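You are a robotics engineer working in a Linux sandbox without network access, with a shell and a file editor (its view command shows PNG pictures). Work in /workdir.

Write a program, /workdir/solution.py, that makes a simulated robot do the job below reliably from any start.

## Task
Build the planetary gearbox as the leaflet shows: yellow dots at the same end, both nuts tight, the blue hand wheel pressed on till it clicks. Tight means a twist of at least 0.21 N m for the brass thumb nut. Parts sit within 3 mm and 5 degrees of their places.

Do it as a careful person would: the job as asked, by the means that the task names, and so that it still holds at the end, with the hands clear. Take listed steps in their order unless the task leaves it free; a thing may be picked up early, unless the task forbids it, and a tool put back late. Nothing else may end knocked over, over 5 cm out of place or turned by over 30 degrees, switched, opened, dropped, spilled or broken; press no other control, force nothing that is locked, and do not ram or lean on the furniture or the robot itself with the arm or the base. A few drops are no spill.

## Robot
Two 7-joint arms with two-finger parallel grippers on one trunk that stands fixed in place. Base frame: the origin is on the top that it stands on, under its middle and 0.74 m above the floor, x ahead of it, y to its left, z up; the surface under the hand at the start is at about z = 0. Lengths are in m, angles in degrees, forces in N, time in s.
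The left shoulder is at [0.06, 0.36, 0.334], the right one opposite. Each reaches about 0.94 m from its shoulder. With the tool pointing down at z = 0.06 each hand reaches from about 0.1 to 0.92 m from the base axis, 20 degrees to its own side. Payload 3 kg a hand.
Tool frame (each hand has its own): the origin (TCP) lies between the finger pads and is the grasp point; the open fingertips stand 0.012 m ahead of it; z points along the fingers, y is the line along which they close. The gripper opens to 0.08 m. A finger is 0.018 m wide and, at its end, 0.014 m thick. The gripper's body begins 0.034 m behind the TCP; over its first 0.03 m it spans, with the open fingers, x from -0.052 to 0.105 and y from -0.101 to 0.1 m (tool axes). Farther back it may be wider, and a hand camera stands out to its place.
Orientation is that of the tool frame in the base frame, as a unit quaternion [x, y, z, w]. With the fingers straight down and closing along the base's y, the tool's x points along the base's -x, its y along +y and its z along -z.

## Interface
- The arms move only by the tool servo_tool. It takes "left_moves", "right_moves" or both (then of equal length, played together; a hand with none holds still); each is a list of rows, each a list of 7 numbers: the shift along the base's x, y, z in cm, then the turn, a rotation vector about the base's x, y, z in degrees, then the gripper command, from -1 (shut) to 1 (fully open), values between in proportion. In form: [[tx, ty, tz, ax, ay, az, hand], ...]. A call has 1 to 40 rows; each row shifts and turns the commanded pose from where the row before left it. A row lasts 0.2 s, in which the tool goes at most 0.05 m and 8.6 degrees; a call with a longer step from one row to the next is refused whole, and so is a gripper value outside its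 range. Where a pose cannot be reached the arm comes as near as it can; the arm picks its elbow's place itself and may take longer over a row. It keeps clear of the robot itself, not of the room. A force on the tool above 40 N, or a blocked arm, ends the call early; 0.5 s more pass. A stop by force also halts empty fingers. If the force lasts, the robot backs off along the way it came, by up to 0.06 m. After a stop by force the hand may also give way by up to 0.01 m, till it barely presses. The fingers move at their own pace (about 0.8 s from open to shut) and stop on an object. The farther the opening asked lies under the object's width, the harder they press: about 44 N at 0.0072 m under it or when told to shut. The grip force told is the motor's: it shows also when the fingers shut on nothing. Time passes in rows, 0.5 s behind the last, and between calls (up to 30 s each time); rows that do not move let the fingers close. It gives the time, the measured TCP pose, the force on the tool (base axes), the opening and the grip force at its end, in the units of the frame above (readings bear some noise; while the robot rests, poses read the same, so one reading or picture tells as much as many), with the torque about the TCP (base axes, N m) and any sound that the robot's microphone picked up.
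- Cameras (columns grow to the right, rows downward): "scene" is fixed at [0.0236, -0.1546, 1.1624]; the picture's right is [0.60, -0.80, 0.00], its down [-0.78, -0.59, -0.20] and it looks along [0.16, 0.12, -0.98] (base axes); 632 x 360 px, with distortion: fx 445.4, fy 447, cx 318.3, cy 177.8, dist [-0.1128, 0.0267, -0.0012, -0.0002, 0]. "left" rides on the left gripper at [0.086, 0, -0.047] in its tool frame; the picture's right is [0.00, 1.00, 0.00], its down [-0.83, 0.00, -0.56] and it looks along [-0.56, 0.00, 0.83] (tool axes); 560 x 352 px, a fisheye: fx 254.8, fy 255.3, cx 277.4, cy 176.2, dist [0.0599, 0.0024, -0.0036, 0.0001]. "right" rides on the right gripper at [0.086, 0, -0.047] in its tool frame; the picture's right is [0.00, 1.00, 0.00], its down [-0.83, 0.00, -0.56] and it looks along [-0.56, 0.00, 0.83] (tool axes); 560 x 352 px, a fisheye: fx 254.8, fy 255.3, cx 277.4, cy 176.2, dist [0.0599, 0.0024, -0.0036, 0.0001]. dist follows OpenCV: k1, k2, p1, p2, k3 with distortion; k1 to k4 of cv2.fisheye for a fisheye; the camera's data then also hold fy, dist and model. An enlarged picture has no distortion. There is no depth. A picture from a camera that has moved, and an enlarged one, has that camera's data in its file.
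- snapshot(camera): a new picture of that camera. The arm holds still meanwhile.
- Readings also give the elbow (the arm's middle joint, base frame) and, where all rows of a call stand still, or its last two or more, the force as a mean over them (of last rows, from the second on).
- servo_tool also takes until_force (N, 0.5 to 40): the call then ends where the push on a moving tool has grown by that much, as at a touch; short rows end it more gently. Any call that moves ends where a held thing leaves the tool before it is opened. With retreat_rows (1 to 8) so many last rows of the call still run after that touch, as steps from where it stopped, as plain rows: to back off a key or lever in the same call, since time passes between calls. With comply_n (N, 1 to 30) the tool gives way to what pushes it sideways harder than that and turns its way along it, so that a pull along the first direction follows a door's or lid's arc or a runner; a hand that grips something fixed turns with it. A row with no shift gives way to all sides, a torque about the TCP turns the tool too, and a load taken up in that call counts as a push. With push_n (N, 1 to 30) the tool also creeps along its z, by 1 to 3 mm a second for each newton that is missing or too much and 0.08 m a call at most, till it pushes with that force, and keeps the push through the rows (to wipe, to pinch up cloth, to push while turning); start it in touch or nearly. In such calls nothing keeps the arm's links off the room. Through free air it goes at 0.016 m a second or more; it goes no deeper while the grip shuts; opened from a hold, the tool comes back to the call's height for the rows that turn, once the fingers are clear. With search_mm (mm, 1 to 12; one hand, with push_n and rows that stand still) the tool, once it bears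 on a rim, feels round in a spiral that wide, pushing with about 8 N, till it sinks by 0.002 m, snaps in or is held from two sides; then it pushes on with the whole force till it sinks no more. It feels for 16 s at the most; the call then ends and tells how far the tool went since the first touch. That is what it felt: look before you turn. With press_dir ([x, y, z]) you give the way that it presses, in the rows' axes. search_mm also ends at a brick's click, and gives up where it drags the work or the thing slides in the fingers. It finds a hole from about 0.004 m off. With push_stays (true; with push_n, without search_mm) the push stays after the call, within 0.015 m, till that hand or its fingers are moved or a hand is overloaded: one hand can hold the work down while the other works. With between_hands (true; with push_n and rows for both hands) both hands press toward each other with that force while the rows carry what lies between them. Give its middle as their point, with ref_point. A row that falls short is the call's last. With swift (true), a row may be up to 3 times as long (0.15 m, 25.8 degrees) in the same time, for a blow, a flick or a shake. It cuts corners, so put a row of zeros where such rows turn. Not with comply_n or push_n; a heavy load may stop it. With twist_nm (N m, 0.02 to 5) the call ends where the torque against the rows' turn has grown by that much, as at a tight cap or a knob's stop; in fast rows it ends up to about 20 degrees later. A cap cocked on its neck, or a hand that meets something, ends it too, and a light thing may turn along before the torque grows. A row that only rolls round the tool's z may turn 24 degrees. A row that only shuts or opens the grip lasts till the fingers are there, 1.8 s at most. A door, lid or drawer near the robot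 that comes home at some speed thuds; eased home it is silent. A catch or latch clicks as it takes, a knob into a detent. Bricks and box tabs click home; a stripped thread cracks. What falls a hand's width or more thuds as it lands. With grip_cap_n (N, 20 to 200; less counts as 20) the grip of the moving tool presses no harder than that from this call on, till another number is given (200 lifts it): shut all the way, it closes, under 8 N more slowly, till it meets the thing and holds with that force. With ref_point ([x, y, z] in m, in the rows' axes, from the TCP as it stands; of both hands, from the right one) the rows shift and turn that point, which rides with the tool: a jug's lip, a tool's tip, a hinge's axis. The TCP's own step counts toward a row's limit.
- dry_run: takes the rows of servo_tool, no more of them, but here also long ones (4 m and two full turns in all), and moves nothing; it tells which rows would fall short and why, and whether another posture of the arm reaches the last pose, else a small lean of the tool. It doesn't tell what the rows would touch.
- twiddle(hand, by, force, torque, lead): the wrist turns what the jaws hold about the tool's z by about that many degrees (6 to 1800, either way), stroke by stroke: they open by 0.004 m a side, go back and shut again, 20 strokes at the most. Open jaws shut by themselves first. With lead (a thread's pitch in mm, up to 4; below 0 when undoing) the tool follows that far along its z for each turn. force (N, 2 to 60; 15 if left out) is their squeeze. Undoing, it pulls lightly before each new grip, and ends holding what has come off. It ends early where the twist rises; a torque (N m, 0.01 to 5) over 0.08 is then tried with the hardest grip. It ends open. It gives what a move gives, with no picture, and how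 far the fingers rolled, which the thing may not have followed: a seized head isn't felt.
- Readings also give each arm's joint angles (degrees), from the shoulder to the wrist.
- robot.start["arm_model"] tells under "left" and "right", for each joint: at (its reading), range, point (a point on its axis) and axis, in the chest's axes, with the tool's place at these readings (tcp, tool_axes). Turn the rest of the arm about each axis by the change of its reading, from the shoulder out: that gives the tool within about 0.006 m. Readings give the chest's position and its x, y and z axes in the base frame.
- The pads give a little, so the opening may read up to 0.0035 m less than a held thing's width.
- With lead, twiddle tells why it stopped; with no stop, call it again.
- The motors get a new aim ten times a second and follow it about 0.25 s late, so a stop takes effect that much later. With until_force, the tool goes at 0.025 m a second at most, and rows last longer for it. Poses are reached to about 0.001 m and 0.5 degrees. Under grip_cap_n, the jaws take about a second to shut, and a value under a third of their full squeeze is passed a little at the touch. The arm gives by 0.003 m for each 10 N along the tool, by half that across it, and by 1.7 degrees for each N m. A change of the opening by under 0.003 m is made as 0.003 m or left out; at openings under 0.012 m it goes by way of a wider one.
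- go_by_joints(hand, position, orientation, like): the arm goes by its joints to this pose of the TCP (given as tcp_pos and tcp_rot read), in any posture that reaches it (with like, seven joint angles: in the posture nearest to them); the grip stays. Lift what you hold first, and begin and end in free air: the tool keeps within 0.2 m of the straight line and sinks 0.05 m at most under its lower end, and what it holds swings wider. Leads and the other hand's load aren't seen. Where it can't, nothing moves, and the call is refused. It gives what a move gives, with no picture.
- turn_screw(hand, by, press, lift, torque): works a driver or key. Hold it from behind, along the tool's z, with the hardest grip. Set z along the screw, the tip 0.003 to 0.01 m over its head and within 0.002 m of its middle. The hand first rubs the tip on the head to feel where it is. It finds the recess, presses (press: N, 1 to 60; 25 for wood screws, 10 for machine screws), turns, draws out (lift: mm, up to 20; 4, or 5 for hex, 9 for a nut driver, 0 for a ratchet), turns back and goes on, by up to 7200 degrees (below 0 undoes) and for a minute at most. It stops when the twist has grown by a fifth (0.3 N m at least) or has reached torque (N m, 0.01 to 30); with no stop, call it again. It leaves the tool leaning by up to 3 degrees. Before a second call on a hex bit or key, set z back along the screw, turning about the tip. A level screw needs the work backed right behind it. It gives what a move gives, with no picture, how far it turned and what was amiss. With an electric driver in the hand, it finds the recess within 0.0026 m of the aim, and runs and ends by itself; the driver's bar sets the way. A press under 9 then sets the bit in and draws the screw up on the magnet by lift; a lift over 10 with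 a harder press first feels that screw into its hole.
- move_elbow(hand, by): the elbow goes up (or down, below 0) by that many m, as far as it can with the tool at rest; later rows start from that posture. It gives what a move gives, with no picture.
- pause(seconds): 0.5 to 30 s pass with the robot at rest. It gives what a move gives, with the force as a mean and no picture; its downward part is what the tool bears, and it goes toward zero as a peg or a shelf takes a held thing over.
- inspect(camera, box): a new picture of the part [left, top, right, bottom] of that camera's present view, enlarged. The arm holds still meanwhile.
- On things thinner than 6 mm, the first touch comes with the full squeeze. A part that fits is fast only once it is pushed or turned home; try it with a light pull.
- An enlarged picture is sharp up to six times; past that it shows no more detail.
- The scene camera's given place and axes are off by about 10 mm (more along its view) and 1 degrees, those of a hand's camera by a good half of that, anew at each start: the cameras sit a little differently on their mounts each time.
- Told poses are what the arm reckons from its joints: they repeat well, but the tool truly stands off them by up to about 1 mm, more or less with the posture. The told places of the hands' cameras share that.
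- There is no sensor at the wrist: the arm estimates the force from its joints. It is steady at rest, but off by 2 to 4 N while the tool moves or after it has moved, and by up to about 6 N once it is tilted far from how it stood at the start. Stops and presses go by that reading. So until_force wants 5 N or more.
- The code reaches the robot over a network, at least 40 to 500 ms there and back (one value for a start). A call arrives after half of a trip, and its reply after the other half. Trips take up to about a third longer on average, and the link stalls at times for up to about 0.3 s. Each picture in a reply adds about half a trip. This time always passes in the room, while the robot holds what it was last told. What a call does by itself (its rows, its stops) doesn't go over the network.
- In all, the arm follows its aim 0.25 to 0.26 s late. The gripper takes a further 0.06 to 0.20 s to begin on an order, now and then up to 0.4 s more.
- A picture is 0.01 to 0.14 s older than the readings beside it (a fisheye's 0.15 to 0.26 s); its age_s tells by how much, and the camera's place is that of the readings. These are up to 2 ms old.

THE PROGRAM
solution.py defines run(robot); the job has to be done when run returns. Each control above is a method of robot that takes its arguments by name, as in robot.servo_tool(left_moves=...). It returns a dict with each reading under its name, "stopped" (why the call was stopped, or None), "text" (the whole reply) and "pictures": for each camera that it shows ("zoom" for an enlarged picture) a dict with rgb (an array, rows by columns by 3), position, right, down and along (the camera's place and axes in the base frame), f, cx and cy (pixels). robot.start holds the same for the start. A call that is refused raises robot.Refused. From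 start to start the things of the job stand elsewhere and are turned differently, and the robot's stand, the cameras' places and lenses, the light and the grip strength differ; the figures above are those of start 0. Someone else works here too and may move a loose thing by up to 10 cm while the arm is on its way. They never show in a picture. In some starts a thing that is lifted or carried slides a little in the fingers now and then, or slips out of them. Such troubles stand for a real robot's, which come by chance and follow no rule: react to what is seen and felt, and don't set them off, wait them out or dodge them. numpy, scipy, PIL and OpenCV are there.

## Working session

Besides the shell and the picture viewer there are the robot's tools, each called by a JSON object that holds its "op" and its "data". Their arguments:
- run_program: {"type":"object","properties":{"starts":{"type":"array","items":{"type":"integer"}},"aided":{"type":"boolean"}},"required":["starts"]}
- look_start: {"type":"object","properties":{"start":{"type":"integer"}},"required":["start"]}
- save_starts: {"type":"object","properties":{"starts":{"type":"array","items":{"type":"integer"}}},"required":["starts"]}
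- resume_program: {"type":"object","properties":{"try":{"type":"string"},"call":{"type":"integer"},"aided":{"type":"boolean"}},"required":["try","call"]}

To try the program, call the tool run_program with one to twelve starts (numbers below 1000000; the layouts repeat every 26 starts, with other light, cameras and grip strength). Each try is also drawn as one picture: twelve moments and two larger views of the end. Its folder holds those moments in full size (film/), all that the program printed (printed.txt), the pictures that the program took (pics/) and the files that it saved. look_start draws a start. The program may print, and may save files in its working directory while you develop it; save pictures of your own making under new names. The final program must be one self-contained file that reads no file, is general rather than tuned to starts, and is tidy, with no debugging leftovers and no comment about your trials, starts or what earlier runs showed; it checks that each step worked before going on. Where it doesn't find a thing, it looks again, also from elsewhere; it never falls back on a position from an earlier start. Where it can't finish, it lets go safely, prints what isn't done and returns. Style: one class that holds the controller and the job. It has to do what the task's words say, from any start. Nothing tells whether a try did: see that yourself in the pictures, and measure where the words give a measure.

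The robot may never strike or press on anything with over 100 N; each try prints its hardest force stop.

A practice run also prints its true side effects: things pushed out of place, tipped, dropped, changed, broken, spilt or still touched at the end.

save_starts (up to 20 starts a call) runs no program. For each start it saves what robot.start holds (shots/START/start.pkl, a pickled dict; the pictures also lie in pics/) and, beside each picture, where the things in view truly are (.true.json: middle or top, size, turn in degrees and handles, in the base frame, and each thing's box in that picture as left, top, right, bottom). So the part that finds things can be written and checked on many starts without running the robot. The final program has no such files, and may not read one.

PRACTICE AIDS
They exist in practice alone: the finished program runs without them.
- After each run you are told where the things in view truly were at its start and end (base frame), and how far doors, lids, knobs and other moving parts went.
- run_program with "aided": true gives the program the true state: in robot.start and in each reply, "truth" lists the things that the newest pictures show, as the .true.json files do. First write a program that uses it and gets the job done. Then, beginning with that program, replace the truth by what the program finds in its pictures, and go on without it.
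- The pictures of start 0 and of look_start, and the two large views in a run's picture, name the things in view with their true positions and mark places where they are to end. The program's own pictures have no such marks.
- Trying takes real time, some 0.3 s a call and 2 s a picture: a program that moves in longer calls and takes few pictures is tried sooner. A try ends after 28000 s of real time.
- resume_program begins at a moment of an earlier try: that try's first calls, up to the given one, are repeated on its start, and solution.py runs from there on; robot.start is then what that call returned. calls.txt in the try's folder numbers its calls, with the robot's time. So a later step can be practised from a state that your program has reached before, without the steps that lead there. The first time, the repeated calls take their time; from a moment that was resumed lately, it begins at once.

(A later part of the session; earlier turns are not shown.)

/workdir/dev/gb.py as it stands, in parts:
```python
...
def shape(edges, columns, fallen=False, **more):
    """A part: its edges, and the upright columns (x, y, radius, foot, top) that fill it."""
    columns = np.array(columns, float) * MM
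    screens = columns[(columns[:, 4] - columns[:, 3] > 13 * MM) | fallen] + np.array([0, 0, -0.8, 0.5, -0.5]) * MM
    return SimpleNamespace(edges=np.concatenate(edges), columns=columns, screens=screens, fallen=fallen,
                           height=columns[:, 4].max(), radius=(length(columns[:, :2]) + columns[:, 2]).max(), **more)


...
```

{"op": "run_program", "data": {"starts": [1001,1002,1003,1004,1005,1006,1007,1008,1009], "aided": false}}

```text
start 1001: the program ran to its end; ended at 1171 s after 596 calls; force stops 0; side effects: none; picture: runs/060_start1001/film.png
truly, at the start (base frame, m): gearbox base middle [0.279, -0.118, 0.049], turned -69.0 degrees; sun gear middle [0.258, 0.1, 0.01], turned 85.0 degrees; planet gear middle [0.298, 0.173, 0.01], turned 53.0 degrees; planet gear middle [0.122, 0.179, 0.01], turned 118.0 degrees; planet gear middle [0.241, 0.305, 0.01], turned -69.0 degrees; planet gear middle [0.368, 0.078, 0.01], turned 110.0 degrees; planet gear middle [0.424, 0.289, 0.01], turned -148.0 degrees; planet gear middle [0.34, 0.244, 0.01], turned -32.0 degrees; lower ring gear middle [0.485, 0.191, 0.032], turned 92.0 degrees; upper ring gear middle [0.414, -0.405, 0.027], turned 45.0 degrees; pin bridge middle [0.466, -0.004, 0.013], turned 80.0 degrees; bearing bridge middle [0.425, -0.203, 0.004], turned -81.0 degrees; spacer sleeve middle [0.494, -0.225, 0.013], turned -65.0 degrees; spacer sleeve middle [0.076, -0.202, 0.013], turned 169.0 degrees; spacer sleeve middle [0.229, -0.316, 0.013], turned 51.0 degrees; spacer sleeve middle [0.284, -0.313, 0.013], turned 66.0 degrees
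truly, at the end (base frame, m): gearbox base middle [0.279, -0.118, 0.049], turned -69.0 degrees; sun gear middle [0.279, -0.118, 0.024], turned 79.0 degrees; planet gear middle [0.253, -0.113, 0.024], turned 50.0 degrees; planet gear middle [0.289, -0.143, 0.056], turned -108.0 degrees; planet gear middle [0.253, -0.114, 0.056], turned -12.0 degrees; planet gear middle [0.288, -0.143, 0.024], turned 52.0 degrees; planet gear middle [0.296, -0.097, 0.024], turned -94.0 degrees; planet gear middle [0.296, -0.097, 0.056], turned -61.0 degrees; lower ring gear middle [0.279, -0.118, 0.046], turned 42.0 degrees; upper ring gear middle [0.279, -0.118, 0.073], turned 123.0 degrees; pin bridge middle [0.281, -0.122, 0.052], turned -69.0 degrees; bearing bridge middle [0.281, -0.122, 0.076], turned -69.0 degrees; spacer sleeve middle [0.304, -0.183, 0.059], turned -122.0 degrees; spacer sleeve middle [0.304, -0.183, 0.026], turned 86.0 degrees; ball bearing middle [0.279, -0.118, 0.08], turned -31.0 degrees; brass thumb nut middle [0.304, -0.183, 0.087], turned 125.0 degrees
162 s: a sun gear is on.
192 s: a planet gear is on.
234 s: a planet gear is on.
270 s: a planet gear is on.
303 s: a lower ring gear is on.
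338 s: a spacer sleeve is on.
383 s: a spacer sleeve is on.
424 s: a pin bridge is on.
479 s: a planet gear is on.
516 s: a planet gear is on.
569 s: a planet gear is on.
616 s: a upper ring gear is on.
656 s: a spacer sleeve is on.
700 s: a spacer sleeve is on.
734 s: a bearing bridge is on.
770 s: a ball bearing is on.
The nut took twists of 0.43 and 0.28 N m.
938 s: a thumb nut is on.
The nut took twists of 0.29 and 0.27 N m.
1132 s: a thumb nut is on.
1165 s: a hand wheel is on.
The gearbox is built: both nuts are tight and the hand wheel has clicked.

start 1002: the program ran to its end; ended at 1080 s after 664 calls; force stops 0; side effects: none; picture: runs/060_start1002/film.png
truly, at the start (base frame, m): gearbox base middle [0.313, -0.119, 0.049], turned -87.0 degrees; sun gear middle [0.207, 0.033, 0.01], turned 25.0 degrees; planet gear middle [0.115, 0.001, 0.01], turned 151.0 degrees; planet gear middle [0.199, 0.194, 0.01], turned 98.0 degrees; planet gear middle [0.09, 0.212, 0.01], turned -140.0 degrees; planet gear middle [0.34, 0.132, 0.01], turned 153.0 degrees; planet gear middle [0.163, 0.14, 0.01], turned 81.0 degrees; planet gear middle [0.207, 0.335, 0.01], turned -56.0 degrees; lower ring gear middle [0.363, 0.231, 0.032], turned -97.0 degrees; upper ring gear middle [0.396, -0.44, 0.027], turned 168.0 degrees; pin bridge middle [0.434, 0.032, 0.013], turned -87.0 degrees; bearing bridge middle [0.436, -0.166, 0.004], turned -103.0 degrees; spacer sleeve middle [0.186, -0.099, 0.013], turned -158.0 degrees; spacer sleeve middle [0.602, -0.373, 0.013], turned -10.0 degrees; spacer sleeve middle [0.212, -0.264, 0.013], turned 93.0 degrees; spacer sleeve middle [0.175, -0.223, 0.013], turned 173.0 degrees
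truly, at the end (base frame, m): gearbox base middle [0.312, -0.118, 0.049], turned -87.0 degrees; sun gear middle [0.312, -0.118, 0.024], turned 72.0 degrees; planet gear middle [0.313, -0.145, 0.056], turned 86.0 degrees; planet gear middle [0.288, -0.106, 0.024], turned 76.0 degrees; planet gear middle [0.335, -0.104, 0.056], turned -85.0 degrees; planet gear middle [0.314, -0.145, 0.024], turned 50.0 degrees; planet gear middle [0.335, -0.104, 0.024], turned 98.0 degrees; planet gear middle [0.288, -0.106, 0.056], turned -58.0 degrees; lower ring gear middle [0.312, -0.119, 0.046], turned -123.0 degrees; upper ring gear middle [0.312, -0.119, 0.073], turned -129.0 degrees; pin bridge middle [0.312, -0.122, 0.052], turned -87.0 degrees; bearing bridge middle [0.313, -0.123, 0.076], turned -87.0 degrees; spacer sleeve middle [0.316, -0.189, 0.026], turned -145.0 degrees; spacer sleeve middle [0.315, -0.189, 0.059], turned -174.0 degrees; ball bearing middle [0.312, -0.119, 0.08], turned 113.0 degrees; brass thumb nut middle [0.316, -0.188, 0.087], turned 70.0 degrees
205 s: a sun gear is on.
233 s: a planet gear is on.
270 s: a planet gear is on.
303 s: a planet gear is on.
337 s: a lower ring gear is on.
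368 s: a spacer sleeve is on.
463 s: a spacer sleeve is on.
496 s: a pin bridge is on.
530 s: a planet gear is on.
566 s: a planet gear is on.
598 s: a planet gear is on.
641 s: a upper ring gear is on.
677 s: a spacer sleeve is on.
718 s: a spacer sleeve is on.
754 s: a bearing bridge is on.
786 s: a ball bearing is on.
The nut took twists of 0.28 and 0.40 N m.
917 s: a thumb nut is on.
The nut took twists of 0.33 and 0.30 N m.
1051 s: a thumb nut is on.
1076 s: a hand wheel is on.
The gearbox is built: both nuts are tight and the hand wheel has clicked.

start 1003: the program ran to its end; ended at 1230 s after 651 calls; force stops 0; side effects: none; picture: runs/060_start1003/film.png
truly, at the start (base frame, m): gearbox base middle [0.278, -0.155, 0.049], turned 0.0 degrees; sun gear middle [0.175, 0.034, 0.01], turned 81.0 degrees; planet gear middle [0.119, -0.041, 0.01], turned 155.0 degrees; planet gear middle [0.216, 0.134, 0.01], turned 134.0 degrees; planet gear middle [0.194, 0.234, 0.01], turned -41.0 degrees; planet gear middle [0.232, 0.034, 0.01], turned 156.0 degrees; planet gear middle [0.295, 0.055, 0.01], turned 67.0 degrees; planet gear middle [0.364, 0.24, 0.01], turned 116.0 degrees; lower ring gear middle [0.412, 0.068, 0.032], turned -139.0 degrees; upper ring gear middle [0.455, -0.566, 0.027], turned 111.0 degrees; pin bridge middle [0.435, -0.104, 0.013], turned -87.0 degrees; bearing bridge middle [0.43, -0.36, 0.004], turned -86.0 degrees; spacer sleeve middle [0.32, -0.395, 0.013], turned -10.0 degrees; spacer sleeve middle [0.156, -0.3, 0.013], turned -14.0 degrees; ball bearing middle [0.259, -0.307, 0.006], turned -117.0 degrees; brass thumb nut middle [0.34, -0.345, 0.008], turned -44.0 degrees
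truly, at the end (base frame, m): gearbox base middle [0.278, -0.154, 0.049], turned 0.0 degrees; planet gear middle [0.265, -0.178, 0.024], turned -76.0 degrees; planet gear middle [0.305, -0.154, 0.056], turned -178.0 degrees; planet gear middle [0.264, -0.131, 0.056], turned 133.0 degrees; planet gear middle [0.305, -0.155, 0.024], turned -171.0 degrees; planet gear middle [0.265, -0.131, 0.024], turned 91.0 degrees; planet gear middle [0.264, -0.177, 0.056], turned 84.0 degrees; lower ring gear middle [0.278, -0.154, 0.046], turned -165.0 degrees; upper ring gear middle [0.277, -0.154, 0.073], turned 168.0 degrees; pin bridge middle [0.282, -0.154, 0.052], turned 0.0 degrees; bearing bridge middle [0.282, -0.154, 0.076], turned 0.0 degrees; spacer sleeve middle [0.216, -0.154, 0.026], turned 60.0 degrees; spacer sleeve middle [0.348, -0.154, 0.059], turned 40.0 degrees; spacer sleeve middle [0.348, -0.154, 0.026], turned -180.0 degrees; spacer sleeve middle [0.216, -0.154, 0.059], turned 179.0 degrees; ball bearing middle [0.278, -0.154, 0.08], turned -119.0 degrees
194 s: a sun gear is on.
228 s: a planet gear is on.
282 s: a planet gear is on.
318 s: a planet gear is on.
350 s: a lower ring gear is on.
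383 s: a spacer sleeve is on.
426 s: a spacer sleeve is on.
464 s: a pin bridge is on.
498 s: a planet gear is on.
549 s: a planet gear is on.
584 s: a planet gear is on.
625 s: a upper ring gear is on.
697 s: a spacer sleeve is on.
766 s: a spacer sleeve is on.
The bearing bridge slipped out of the fingers.
830 s: a bearing bridge is on.
865 s: a ball bearing is on.
The nut took twists of 0.46 and 0.29 N m.
1036 s: a thumb nut is on.
The nut took twists of 0.34 and 0.47 N m.
1197 s: a thumb nut is on.
1225 s: a hand wheel is on.
The gearbox is built: both nuts are tight and the hand wheel has clicked.

start 1004: the program ran to its end; ended at 1186 s after 608 calls; force stops 0; side effects: none; picture: runs/060_start1004/film.png
truly, at the start (base frame, m): gearbox base middle [0.26, -0.072, 0.049], turned -2.0 degrees; sun gear middle [0.342, 0.097, 0.01], turned 122.0 degrees; planet gear middle [0.157, 0.077, 0.01], turned -165.0 degrees; planet gear middle [0.161, 0.207, 0.01], turned -139.0 degrees; planet gear middle [0.061, 0.187, 0.01], turned 48.0 degrees; planet gear middle [0.279, 0.039, 0.01], turned -108.0 degrees; planet gear middle [0.249, 0.13, 0.01], turned 99.0 degrees; planet gear middle [0.269, 0.3, 0.01], turned -87.0 degrees; lower ring gear middle [0.425, 0.219, 0.032], turned 80.0 degrees; upper ring gear middle [0.439, -0.483, 0.027], turned -22.0 degrees; pin bridge middle [0.438, 0.011, 0.013], turned -93.0 degrees; bearing bridge middle [0.406, -0.296, 0.004], turned -86.0 degrees; spacer sleeve middle [0.219, -0.18, 0.013], turned 29.0 degrees; spacer sleeve middle [0.438, -0.142, 0.013], turned 86.0 degrees; spacer sleeve middle [0.227, -0.342, 0.013], turned -53.0 degrees; spacer sleeve middle [0.287, -0.161, 0.013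], turned -161.0 degrees
truly, at the end (base frame, m): gearbox base middle [0.26, -0.072, 0.049], turned -2.0 degrees; sun gear middle [0.26, -0.071, 0.024], turned 81.0 degrees; planet gear middle [0.247, -0.048, 0.024], turned 101.0 degrees; planet gear middle [0.286, -0.072, 0.056], turned -126.0 degrees; planet gear middle [0.245, -0.094, 0.056], turned 159.0 degrees; planet gear middle [0.286, -0.072, 0.024], turned -138.0 degrees; planet gear middle [0.247, -0.048, 0.056], turned -127.0 degrees; lower ring gear middle [0.259, -0.071, 0.046], turned 35.0 degrees; upper ring gear middle [0.259, -0.071, 0.073], turned -166.0 degrees; pin bridge middle [0.263, -0.072, 0.052], turned -2.0 degrees; bearing bridge middle [0.264, -0.071, 0.076], turned -2.0 degrees; spacer sleeve middle [0.198, -0.07, 0.026], turned 24.0 degrees; spacer sleeve middle [0.329, -0.073, 0.059], turned 104.0 degrees; spacer sleeve middle [0.198, -0.069, 0.059], turned 115.0 degrees; spacer sleeve middle [0.329, -0.073, 0.026], turned -156.0 degrees; ball bearing middle [0.259, -0.071, 0.08], turned -109.0 degrees
188 s: a sun gear is on.
220 s: a planet gear is on.
262 s: a planet gear is on.
304 s: a planet gear is on.
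384 s: a lower ring gear is on.
419 s: a spacer sleeve is on.
454 s: a spacer sleeve is on.
495 s: a pin bridge is on.
533 s: a planet gear is on.
567 s: a planet gear is on.
605 s: a planet gear is on.
644 s: a upper ring gear is on.
677 s: a spacer sleeve is on.
721 s: a spacer sleeve is on.
755 s: a bearing bridge is on.
787 s: a ball bearing is on.
The nut took twists of 0.26 and 0.33 N m.
928 s: a thumb nut is on.
The nut took twists of 0.26 and 0.25 N m.
1148 s: a thumb nut is on.
1181 s: a hand wheel is on.
The gearbox is built: both nuts are tight and the hand wheel has clicked.

start 1005: the program ran to its end; ended at 1011 s after 602 calls; force stops 0; side effects: none; picture: runs/060_start1005/film.png
truly, at the start (base frame, m): gearbox base middle [0.274, -0.099, 0.049], turned -97.0 degrees; sun gear middle [0.241, 0.111, 0.01], turned -51.0 degrees; planet gear middle [0.094, -0.005, 0.01], turned 42.0 degrees; planet gear middle [0.114, 0.196, 0.01], turned -77.0 degrees; planet gear middle [0.194, 0.22, 0.01], turned -92.0 degrees; planet gear middle [0.303, 0.122, 0.01], turned 102.0 degrees; planet gear middle [0.289, 0.193, 0.01], turned -131.0 degrees; planet gear middle [0.255, 0.316, 0.01], turned 80.0 degrees; lower ring gear middle [0.431, 0.246, 0.032], turned 149.0 degrees; upper ring gear middle [0.542, -0.43, 0.027], turned -99.0 degrees; pin bridge middle [0.423, 0.032, 0.013], turned -96.0 degrees; bearing bridge middle [0.418, -0.173, 0.004], turned 81.0 degrees; spacer sleeve middle [0.151, -0.037, 0.013], turned 82.0 degrees; spacer sleeve middle [0.255, -0.426, 0.013], turned -31.0 degrees; spacer sleeve middle [0.209, -0.274, 0.013], turned -99.0 degrees; spacer sleeve middle [0.358, -0.314, 0.013], turned 43.0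 degrees
truly, at the end (base frame, m): gearbox base middle [0.273, -0.098, 0.049], turned -97.0 degrees; sun gear middle [0.273, -0.099, 0.024], turned -108.0 degrees; planet gear middle [0.252, -0.082, 0.056], turned 86.0 degrees; planet gear middle [0.27, -0.125, 0.056], turned 13.0 degrees; planet gear middle [0.252, -0.082, 0.024], turned 32.0 degrees; planet gear middle [0.27, -0.125, 0.024], turned 33.0 degrees; planet gear middle [0.298, -0.088, 0.024], turned -86.0 degrees; planet gear middle [0.298, -0.088, 0.056], turned -11.0 degrees; lower ring gear middle [0.273, -0.098, 0.046], turned 95.0 degrees; upper ring gear middle [0.273, -0.098, 0.073], turned -58.0 degrees; pin bridge middle [0.273, -0.102, 0.052], turned -98.0 degrees; bearing bridge middle [0.272, -0.102, 0.076], turned -98.0 degrees; spacer sleeve middle [0.264, -0.168, 0.059], turned 46.0 degrees; ball bearing middle [0.273, -0.098, 0.08], turned 123.0 degrees; brass thumb nut middle [0.264, -0.168, 0.087], turned 121.0 degrees; brass thumb nut middle [0.281, -0.037, 0.087], turned -89.0 degrees
146 s: a sun gear is on.
174 s: a planet gear is on.
209 s: a planet gear is on.
241 s: a planet gear is on.
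277 s: a lower ring gear is on.
310 s: a spacer sleeve is on.
340 s: a spacer sleeve is on.
387 s: a pin bridge is on.
424 s: a planet gear is on.
455 s: a planet gear is on.
510 s: a planet gear is on.
543 s: a upper ring gear is on.
581 s: a spacer sleeve is on.
623 s: a spacer sleeve is on.
656 s: a bearing bridge is on.
682 s: a ball bearing is on.
The nut took twists of 0.43 and 0.41 N m.
804 s: a thumb nut is on.
The nut took twists of 0.41 and 0.48 N m.
981 s: a thumb nut is on.
1007 s: a hand wheel is on.
The gearbox is built: both nuts are tight and the hand wheel has clicked.

start 1006: the program ran to its end; ended at 1774 s after 774 calls; force stops 0; side effects: none; picture: runs/060_start1006/film.png
truly, at the start (base frame, m): gearbox base middle [0.244, -0.345, 0.049], turned 80.0 degrees; sun gear middle [0.1, -0.222, 0.01], turned -97.0 degrees; planet gear middle [0.227, -0.182, 0.01], turned -171.0 degrees; planet gear middle [0.175, -0.094, 0.01], turned -131.0 degrees; planet gear middle [0.177, 0.043, 0.01], turned -65.0 degrees; planet gear middle [0.317, -0.067, 0.01], turned -180.0 degrees; planet gear middle [0.234, -0.031, 0.01], turned -112.0 degrees; planet gear middle [0.253, 0.129, 0.01], turned -119.0 degrees; lower ring gear middle [0.422, -0.002, 0.032], turned 123.0 degrees; upper ring gear middle [0.478, -0.709, 0.027], turned -56.0 degrees; pin bridge middle [0.42, -0.24, 0.013], turned -7.0 degrees; bearing bridge middle [0.438, -0.381, 0.004], turned -76.0 degrees; spacer sleeve middle [0.293, -0.132, 0.013], turned -163.0 degrees; spacer sleeve middle [0.402, -0.596, 0.013], turned -120.0 degrees; spacer sleeve middle [0.352, -0.405, 0.013], turned -170.0 degrees; spacer sleeve middle [0.446, -0.535, 0.013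], turned -55.0 degrees
truly, at the end (base frame, m): gearbox base middle [0.242, -0.344, 0.049], turned 78.0 degrees; planet gear middle [0.247, -0.317, 0.024], turned 168.0 degrees; planet gear middle [0.216, -0.353, 0.056], turned -18.0 degrees; planet gear middle [0.262, -0.361, 0.024], turned 97.0 degrees; planet gear middle [0.247, -0.318, 0.056], turned -140.0 degrees; planet gear middle [0.262, -0.362, 0.056], turned -68.0 degrees; lower ring gear middle [0.242, -0.344, 0.046], turned 111.0 degrees; upper ring gear middle [0.242, -0.344, 0.073], turned -85.0 degrees; pin bridge middle [0.242, -0.34, 0.052], turned 78.0 degrees; bearing bridge middle [0.243, -0.34, 0.076], turned 78.0 degrees; spacer sleeve middle [0.256, -0.275, 0.026], turned 175.0 degrees; spacer sleeve middle [0.229, -0.404, 0.059], turned 16.0 degrees; spacer sleeve middle [0.229, -0.405, 0.026], turned 98.0 degrees; spacer sleeve middle [0.256, -0.275, 0.059], turned 24.0 degrees; ball bearing middle [0.242, -0.344, 0.08], turned 122.0 degrees; brass thumb nut middle [0.256, -0.275, 0.087], turned 7.0 degrees
270 s: a sun gear is on.
308 s: a planet gear is on.
368 s: a planet gear is on.
424 s: a planet gear is on.
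462 s: a lower ring gear is on.
506 s: a spacer sleeve is on.
555 s: a spacer sleeve is on.
601 s: a pin bridge is on.
637 s: a planet gear is on.
682 s: a planet gear is on.
728 s: a planet gear is on.
830 s: a upper ring gear is on.
902 s: a spacer sleeve is on.
1036 s: a spacer sleeve is on.
1121 s: a bearing bridge is on.
1179 s: a ball bearing is on.
The nut took twists of 0.45 and 0.31 N m.
1358 s: a thumb nut is on.
The nut took twists of 0.43 and 0.30 N m.
1724 s: a thumb nut is on.
1765 s: a hand wheel is on.
The gearbox is built: both nuts are tight and the hand wheel has clicked.

start 1007: the program ran to its end; ended at 1128 s after 603 calls; force stops 0; side effects: none; picture: runs/060_start1007/film.png
truly, at the start (base frame, m): gearbox base middle [0.273, -0.202, 0.049], turned -94.0 degrees; sun gear middle [0.207, -0.048, 0.01], turned 79.0 degrees; planet gear middle [0.259, 0.014, 0.01], turned 120.0 degrees; planet gear middle [0.149, 0.062, 0.01], turned 148.0 degrees; planet gear middle [0.101, 0.191, 0.01], turned -115.0 degrees; planet gear middle [0.434, 0.051, 0.01], turned -19.0 degrees; planet gear middle [0.336, 0.029, 0.01], turned 79.0 degrees; planet gear middle [0.234, 0.106, 0.01], turned -162.0 degrees; lower ring gear middle [0.545, 0.14, 0.032], turned -60.0 degrees; upper ring gear middle [0.567, -0.488, 0.027], turned -4.0 degrees; pin bridge middle [0.435, -0.104, 0.013], turned -87.0 degrees; bearing bridge middle [0.42, -0.311, 0.004], turned 112.0 degrees; spacer sleeve middle [0.203, -0.576, 0.013], turned 163.0 degrees; spacer sleeve middle [0.301, -0.528, 0.013], turned 33.0 degrees; spacer sleeve middle [0.16, -0.26, 0.013], turned -77.0 degrees; spacer sleeve middle [0.194, -0.394, 0.013], turned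 168.0 degrees
truly, at the end (base frame, m): gearbox base middle [0.273, -0.201, 0.049], turned -94.0 degrees; planet gear middle [0.271, -0.228, 0.024], turned 97.0 degrees; planet gear middle [0.271, -0.227, 0.056], turned 105.0 degrees; planet gear middle [0.251, -0.186, 0.056], turned -63.0 degrees; planet gear middle [0.251, -0.186, 0.024], turned -22.0 degrees; planet gear middle [0.297, -0.189, 0.024], turned 122.0 degrees; planet gear middle [0.298, -0.189, 0.056], turned -113.0 degrees; lower ring gear middle [0.273, -0.201, 0.046], turned -102.0 degrees; upper ring gear middle [0.273, -0.201, 0.073], turned 88.0 degrees; pin bridge middle [0.273, -0.205, 0.052], turned -94.0 degrees; bearing bridge middle [0.273, -0.205, 0.076], turned -94.0 degrees; spacer sleeve middle [0.268, -0.27, 0.059], turned -111.0 degrees; spacer sleeve middle [0.277, -0.139, 0.026], turned 109.0 degrees; spacer sleeve middle [0.268, -0.271, 0.026], turned 180.0 degrees; spacer sleeve middle [0.278, -0.139, 0.059], turned 73.0 degrees; ball bearing middle [0.273, -0.201, 0.08], turned 27.0 degrees
200 s: a sun gear is on.
232 s: a planet gear is on.
262 s: a planet gear is on.
292 s: a planet gear is on.
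325 s: a lower ring gear is on.
359 s: a spacer sleeve is on.
405 s: a spacer sleeve is on.
445 s: a pin bridge is on.
479 s: a planet gear is on.
512 s: a planet gear is on.
551 s: a planet gear is on.
593 s: a upper ring gear is on.
633 s: a spacer sleeve is on.
676 s: a spacer sleeve is on.
710 s: a bearing bridge is on.
756 s: a ball bearing is on.
The nut took twists of 0.46 and 0.39 N m.
934 s: a thumb nut is on.
The nut took twists of 0.39 and 0.39 N m.
1091 s: a thumb nut is on.
1122 s: a hand wheel is on.
The gearbox is built: both nuts are tight and the hand wheel has clicked.

start 1008: the program ran to its end; ended at 977 s after 555 calls; force stops 0; side effects: none; picture: runs/060_start1008/film.png
truly, at the start (base frame, m): gearbox base middle [0.267, -0.083, 0.049], turned -95.0 degrees; sun gear middle [0.265, 0.078, 0.01], turned 97.0 degrees; planet gear middle [0.156, 0.029, 0.01], turned 19.0 degrees; planet gear middle [0.205, 0.186, 0.01], turned 54.0 degrees; planet gear middle [0.145, 0.253, 0.01], turned -32.0 degrees; planet gear middle [0.207, 0.123, 0.01], turned -157.0 degrees; planet gear middle [0.287, 0.206, 0.01], turned -153.0 degrees; planet gear middle [0.253, 0.289, 0.01], turned -144.0 degrees; lower ring gear middle [0.409, 0.21, 0.032], turned 18.0 degrees; upper ring gear middle [0.423, -0.36, 0.027], turned 86.0 degrees; pin bridge middle [0.445, -0.005, 0.013], turned -104.0 degrees; bearing bridge middle [0.448, -0.196, 0.004], turned -61.0 degrees; spacer sleeve middle [0.175, -0.247, 0.013], turned -92.0 degrees; spacer sleeve middle [0.201, -0.449, 0.013], turned 120.0 degrees; spacer sleeve middle [0.278, -0.241, 0.013], turned -174.0 degrees; spacer sleeve middle [0.299, -0.282, 0.013], turned -129.0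 degrees
truly, at the end (base frame, m): gearbox base middle [0.263, -0.083, 0.049], turned -97.0 degrees; sun gear middle [0.263, -0.083, 0.024], turned 79.0 degrees; planet gear middle [0.241, -0.067, 0.056], turned 0.0 degrees; planet gear middle [0.288, -0.072, 0.024], turned -142.0 degrees; planet gear middle [0.26, -0.11, 0.056], turned 167.0 degrees; planet gear middle [0.287, -0.073, 0.056], turned 143.0 degrees; lower ring gear middle [0.263, -0.083, 0.046], turned -36.0 degrees; upper ring gear middle [0.263, -0.083, 0.073], turned 109.0 degrees; pin bridge middle [0.262, -0.087, 0.052], turned -97.0 degrees; bearing bridge middle [0.263, -0.088, 0.089], turned -97.0 degrees; spacer sleeve middle [0.254, -0.152, 0.059], turned -85.0 degrees; spacer sleeve middle [0.271, -0.021, 0.059], turned 57.0 degrees; spacer sleeve middle [0.255, -0.152, 0.026], turned -172.0 degrees; spacer sleeve middle [0.271, -0.022, 0.026], turned -146.0 degrees; ball bearing middle [0.086, -0.08, 0.006], turned -72.0 degrees; brass thumb nut middle [0.176, -0.309, 0.008], turned -163.0 degrees
157 s: a sun gear is on.
194 s: a planet gear is on.
232 s: a planet gear is on.
265 s: a planet gear is on.
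306 s: a lower ring gear is on.
337 s: a spacer sleeve is on.
372 s: a spacer sleeve is on.
408 s: a pin bridge is on.
443 s: a planet gear is on.
489 s: a planet gear is on.
520 s: a planet gear is on.
584 s: a upper ring gear is on.
The spacer sleeve slipped out of the fingers.
694 s: a spacer sleeve is on.
The spacer sleeve slipped out of the fingers.
812 s: a spacer sleeve is on.
The bearing bridge slipped out of the fingers.
Stopped, because a bearing bridge was not found. Not done: bearing bridge, ball bearing, thumb nut, thumb nut, hand wheel.

start 1009: the program ran to its end; ended at 1022 s after 572 calls; force stops 0; side effects: none; picture: runs/060_start1009/film.png
truly, at the start (base frame, m): gearbox base middle [0.245, -0.136, 0.049], turned 90.0 degrees; sun gear middle [0.304, 0.124, 0.01], turned 90.0 degrees; planet gear middle [0.11, 0.027, 0.01], turned -99.0 degrees; planet gear middle [0.135, 0.135, 0.01], turned -21.0 degrees; planet gear middle [0.128, 0.229, 0.01], turned 78.0 degrees; planet gear middle [0.226, 0.12, 0.01], turned 165.0 degrees; planet gear middle [0.311, 0.198, 0.01], turned -126.0 degrees; planet gear middle [0.22, 0.261, 0.01], turned -139.0 degrees; lower ring gear middle [0.451, 0.205, 0.032], turned -55.0 degrees; upper ring gear middle [0.46, -0.475, 0.027], turned 99.0 degrees; pin bridge middle [0.411, 0.02, 0.013], turned -87.0 degrees; bearing bridge middle [0.411, -0.236, 0.004], turned -89.0 degrees; spacer sleeve middle [0.361, -0.14, 0.013], turned 10.0 degrees; spacer sleeve middle [0.067, -0.046, 0.013], turned -62.0 degrees; spacer sleeve middle [0.245, -0.378, 0.013], turned -115.0 degrees; spacer sleeve middle [0.277, -0.328, 0.013], turned -4.0 degrees
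truly, at the end (base frame, m): gearbox base middle [0.244, -0.136, 0.049], turned 89.0 degrees; sun gear middle [0.244, -0.136, 0.024], turned 32.0 degrees; planet gear middle [0.267, -0.15, 0.056], turned -130.0 degrees; planet gear middle [0.221, -0.149, 0.024], turned -6.0 degrees; planet gear middle [0.221, -0.149, 0.056], turned -178.0 degrees; planet gear middle [0.244, -0.109, 0.024], turned 138.0 degrees; planet gear middle [0.267, -0.149, 0.024], turned -103.0 degrees; planet gear middle [0.244, -0.109, 0.056], turned -81.0 degrees; lower ring gear middle [0.244, -0.137, 0.046], turned -116.0 degrees; upper ring gear middle [0.244, -0.136, 0.073], turned 140.0 degrees; pin bridge middle [0.244, -0.132, 0.052], turned 89.0 degrees; bearing bridge middle [0.243, -0.132, 0.076], turned 89.0 degrees; spacer sleeve middle [0.245, -0.066, 0.026], turned 0.0 degrees; spacer sleeve middle [0.243, -0.198, 0.059], turned -41.0 degrees; spacer sleeve middle [0.243, -0.198, 0.026], turned 16.0 degrees; ball bearing middle [0.244, -0.137, 0.08], turned -10.0 degrees
148 s: a sun gear is on.
182 s: a planet gear is on.
224 s: a planet gear is on.
258 s: a planet gear is on.
288 s: a lower ring gear is on.
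318 s: a spacer sleeve is on.
352 s: a spacer sleeve is on.
389 s: a pin bridge is on.
428 s: a planet gear is on.
460 s: a planet gear is on.
490 s: a planet gear is on.
526 s: a upper ring gear is on.
566 s: a spacer sleeve is on.
626 s: a spacer sleeve is on.
658 s: a bearing bridge is on.
691 s: a ball bearing is on.
The nut took twists of 0.33 and 0.26 N m.
846 s: a thumb nut is on.
The nut took twists of 0.43 and 0.32 N m.
990 s: a thumb nut is on.
1018 s: a hand wheel is on.
The gearbox is built: both nuts are tight and the hand wheel has clicked.
```

```bash
cd /workdir; ls runs/060_start1008 runs/060_start1008/film; ls runs/060_start1008/pics | tail -60 | grep png | tr '\n' ' '; awk '$2>800' runs/060_start1008/calls.txt | head -70 | tr '\n' ';'
```

```text
runs/060_start1008:
calls.txt
film
film.png
pics
printed.txt
solution.py

runs/060_start1008/film:
00_0s.png
01_36s.png
02_63s.png
03_98s.png
04_164s.png
05_236s.png
06_296s.png
07_418s.png
08_579s.png
09_753s.png
10_838s.png
11_977s.png
437_zoom.png 446_zoom.png 447_zoom.png 454_zoom.png 460_zoom.png 471_zoom.png 476_zoom.png 483_zoom.png 498_zoom.png 506_zoom.png 507_zoom.png 518_zoom.png 521_zoom.png 529_zoom.png 530_zoom.png 555_zoom.png 559_zoom.png 562_zoom.png 566_zoom.png 570_zoom.png 574_zoom.png 578_zoom.png 581_zoom.png 585_zoom.png 588_zoom.png 592_zoom.png 595_zoom.png 599_zoom.png 603_zoom.png 607_zoom.png 462 800.1 s servo_tool;463 803.9 s servo_tool;464 806.5 s servo_tool;465 808.3 s servo_tool;466 810.0 s servo_tool;467 811.8 s servo_tool;468 812.0 s inspect;469 816.8 s go_by_joints;470 818.4 s servo_tool;471 818.6 s inspect;472 819.6 s dry_run;473 820.9 s servo_tool;474 822.8 s servo_tool;475 824.6 s servo_tool;476 826.4 s servo_tool;477 829.6 s go_by_joints;478 830.5 s servo_tool;479 830.7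 s inspect;480 833.1 s inspect;481 833.5 s dry_run;482 835.0 s servo_tool;483 837.5 s servo_tool;484 841.3 s servo_tool;485 844.4 s servo_tool;486 845.5 s servo_tool;487 846.6 s servo_tool;488 850.2 s servo_tool;489 853.1 s servo_tool;490 854.2 s servo_tool;491 855.4 s servo_tool;492 858.5 s servo_tool;493 861.4 s servo_tool;494 862.5 s servo_tool;495 863.7 s servo_tool;496 867.0 s servo_tool;497 869.9 s servo_tool;498 871.5 s servo_tool;499 872.8 s go_by_joints;500 874.9 s servo_tool;501 876.1 s servo_tool;502 879.9 s go_by_joints;503 881.1 s servo_tool;504 881.3 s inspect;505 884.6 s go_by_joints;506 885.6 s servo_tool;507 885.8 s inspect;508 891.4 s go_by_joints;509 892.4 s servo_tool;510 892.6 s inspect;511 895.7 s go_by_joints;512 899.1 s go_by_joints;513 900.0 s servo_tool;514 900.3 s inspect;515 903.2 s go_by_joints;516 905.2 s go_by_joints;517 906.1 s servo_tool;518 906.4 s inspect;519 909.4 s go_by_joints;520 913.6 s go_by_joints;521 914.5 s servo_tool;522 914.7 s inspect;523 919.3 s go_by_joints;524 922.7 s go_by_joints;525 923.6 s servo_tool;526 923.8 s inspect;527 926.9 s go_by_joints;528 927.8 s servo_tool;529 928.0 s inspect;530 933.8 s go_by_joints;531 934.7 s servo_tool;
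```

View /workdir/runs/060_start1005/film.png

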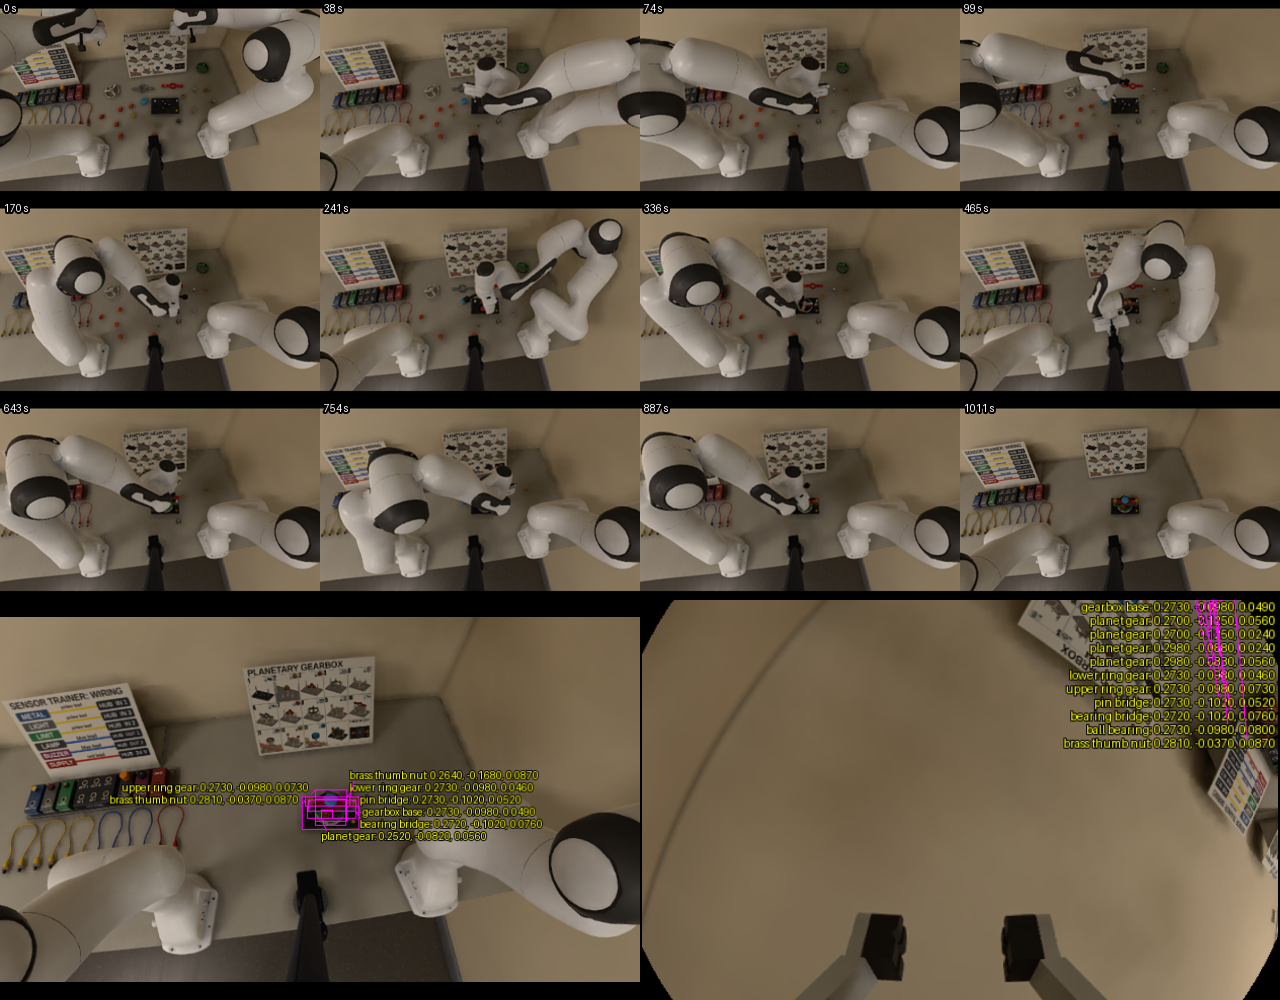

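View /workdir/runs/060_start1008/film.png

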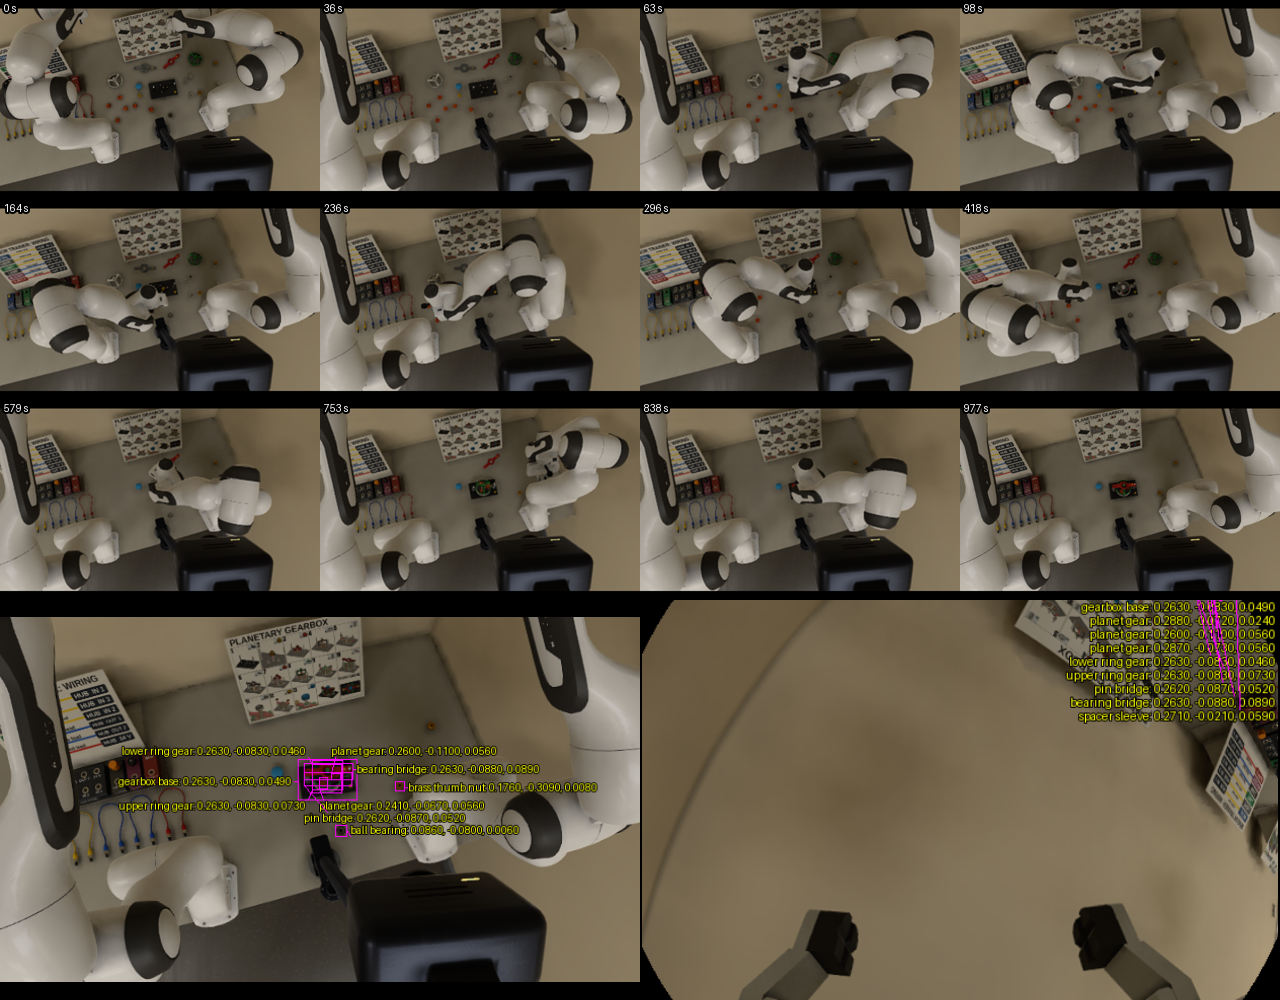

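```bash
cd /workdir; cat dev/montage.py; python3 - <<'EOF'
import cv2,numpy as np
ims=[]
for n in (507,518,521,529,530,555):
    im=cv2.imread(f'runs/060_start1008/pics/{n}_zoom.png'); im=np.clip(im*min(2.5,200/np.percentile(im,97)),0,255).astype(np.uint8)
    im=cv2.resize(im,(560,560)); cv2.putText(im,str(n),(4,22),0,.8,(255,255,255),2); ims.append(im)
cv2.imwrite('/tmp/m.png',np.vstack([np.hstack(ims[:3]),np.hstack(ims[3:])]))
EOF
awk '$2>584 && $2<800' runs/060_start1008/calls.txt | sed 's/servo_tool/sv/; s/go_by_joints/go/; s/ s / /' | tr '\n' ';'
```

```text
import sys, cv2, numpy as np
def montage(files, out, cols=2, scale=1.0):
    ims=[cv2.imread(f) if isinstance(f,str) else f for f in files]
    ims=[cv2.resize(i,None,fx=scale,fy=scale,interpolation=cv2.INTER_CUBIC if scale>1 else cv2.INTER_AREA) for i in ims]
    h=max(i.shape[0] for i in ims); w=max(i.shape[1] for i in ims)
    rows=(len(ims)+cols-1)//cols
    M=np.zeros((rows*h,cols*w,3),np.uint8)
    for k,i in enumerate(ims):
        M[k//cols*h:k//cols*h+i.shape[0],k%cols*w:k%cols*w+i.shape[1]]=i
    cv2.imwrite(out,M)
if __name__=='__main__':
    montage(sys.argv[4:],sys.argv[1],int(sys.argv[2]),float(sys.argv[3]))
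339 584.5 sv;340 584.7 inspect;341 591.0 go;342 593.1 go;343 595.2 go;344 596.3 sv;345 596.5 inspect;346 597.0 dry_run;347 598.3 sv;348 600.2 sv;349 601.4 sv;350 603.1 sv;351 605.0 sv;352 606.4 sv;353 608.4 go;354 610.2 go;355 612.9 go;356 614.4 sv;357 614.7 inspect;358 617.6 go;359 620.6 go;360 623.1 go;361 624.4 sv;362 624.6 inspect;363 626.6 go;364 628.3 go;365 630.8 go;366 631.7 sv;367 631.9 inspect;368 634.5 go;369 636.1 go;370 637.1 sv;371 637.3 inspect;372 643.4 go;373 644.7 sv;374 645.0 inspect;375 645.4 dry_run;376 646.8 sv;377 648.7 sv;378 650.0 sv;379 651.8 sv;380 654.0 go;381 654.9 sv;382 655.1 inspect;383 657.1 go;384 657.3 dry_run;385 658.6 sv;386 662.0 sv;387 663.7 sv;388 665.5 sv;389 669.2 go;390 670.2 sv;391 670.4 inspect;392 670.8 dry_run;393 672.2 sv;394 674.1 sv;395 675.2 sv;396 677.0 sv;397 679.1 go;398 680.0 sv;399 680.3 inspect;400 680.7 inspect;401 681.1 dry_run;402 682.6 sv;403 685.1 sv;404 691.0 sv;405 692.8 sv;406 694.5 sv;407 694.7 inspect;408 700.9 go;409 703.4 go;410 705.2 go;411 707.8 go;412 709.9 sv;413 710.1 inspect;414 710.6 dry_run;415 711.9 sv;416 713.9 sv;417 715.0 sv;418 717.0 sv;419 718.9 sv;420 720.2 sv;421 722.1 go;422 723.6 sv;423 723.9 inspect;424 726.7 go;425 729.5 go;426 732.8 go;427 734.4 sv;428 734.6 inspect;429 742.6 go;430 744.5 go;431 747.0 go;432 748.9 go;433 750.9 go;434 752.3 sv;435 752.5 inspect;436 753.0 dry_run;437 754.3 sv;438 756.4 sv;439 757.5 sv;440 759.3 sv;441 763.6 go;442 763.9 dry_run;443 765.2 sv;444 769.0 sv;445 770.7 sv;446 772.7 sv;447 777.3 go;448 778.2 sv;449 778.4 inspect;450 778.9 dry_run;451 780.2 sv;452 782.1 sv;453 783.5 sv;454 785.2 sv;455 788.2 go;456 789.1 sv;457 789.3 inspect;458 789.8 inspect;459 790.1 dry_run;460 791.7 sv;461 794.2 sv;
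```

View /tmp/m.png

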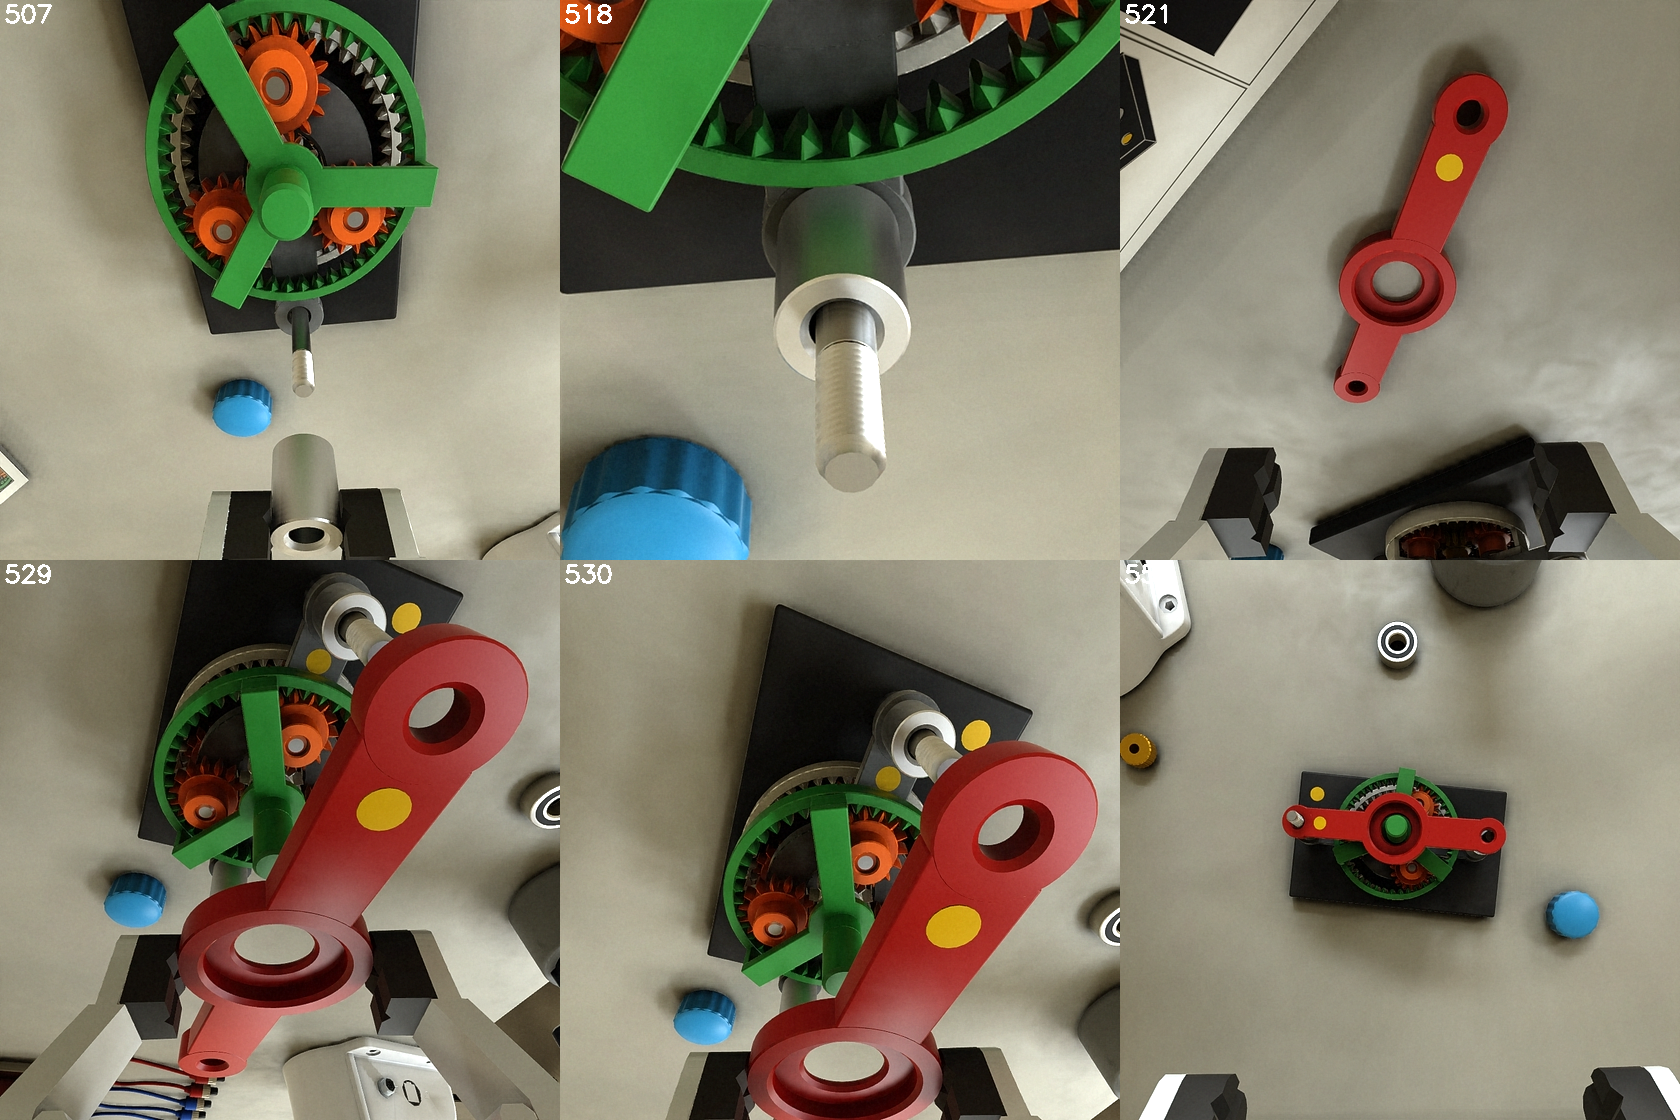

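```bash
cd /workdir; cat runs/060_start1008/pics/529_zoom.json; echo; ls runs/060_start1008/pics | head -30 | tr '\n' ' '; python3 - <<'EOF'
import cv2,numpy as np
ims=[]
for n in (555,559,562,566):
    im=cv2.imread(f'runs/060_start1008/pics/{n}_zoom.png'); print(im.shape); im=np.clip(im*min(2.5,200/np.percentile(im,97)),0,255).astype(np.uint8)
    if n==555: h=im.shape[0]; im=im[int(h*.25):int(h*.7),int(h*.27):int(h*.72)]
    im=cv2.resize(im,(700,700),interpolation=cv2.INTER_CUBIC); cv2.putText(im,str(n),(4,22),0,.8,(255,255,255),2); ims.append(im)
cv2.imwrite('/tmp/m.png',np.hstack(ims[:2]))
EOF
```

```text
{"position": [0.2893, -0.1646, 0.1856], "right": [-0.9679, -0.2513, -0.005], "down": [-0.2104, 0.7991, 0.563], "along": [-0.1375, 0.546, -0.8264], "f": 365.2, "cx": 261.9, "cy": 221.4, "age_s": 0.172}
000_left.json 000_left.png 000_right.json 000_right.png 000_scene.json 000_scene.png 005_zoom.json 005_zoom.png 008_zoom.json 008_zoom.png 012_zoom.json 012_zoom.png 015_zoom.json 015_zoom.png 021_zoom.json 021_zoom.png 024_zoom.json 024_zoom.png 028_zoom.json 028_zoom.png 032_zoom.json 032_zoom.png 036_zoom.json 036_zoom.png 040_zoom.json 040_zoom.png 044_zoom.json 044_zoom.png 048_zoom.json 048_zoom.png (560, 560, 3)
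(560, 560, 3)
(560, 560, 3)
(560, 560, 3)
```

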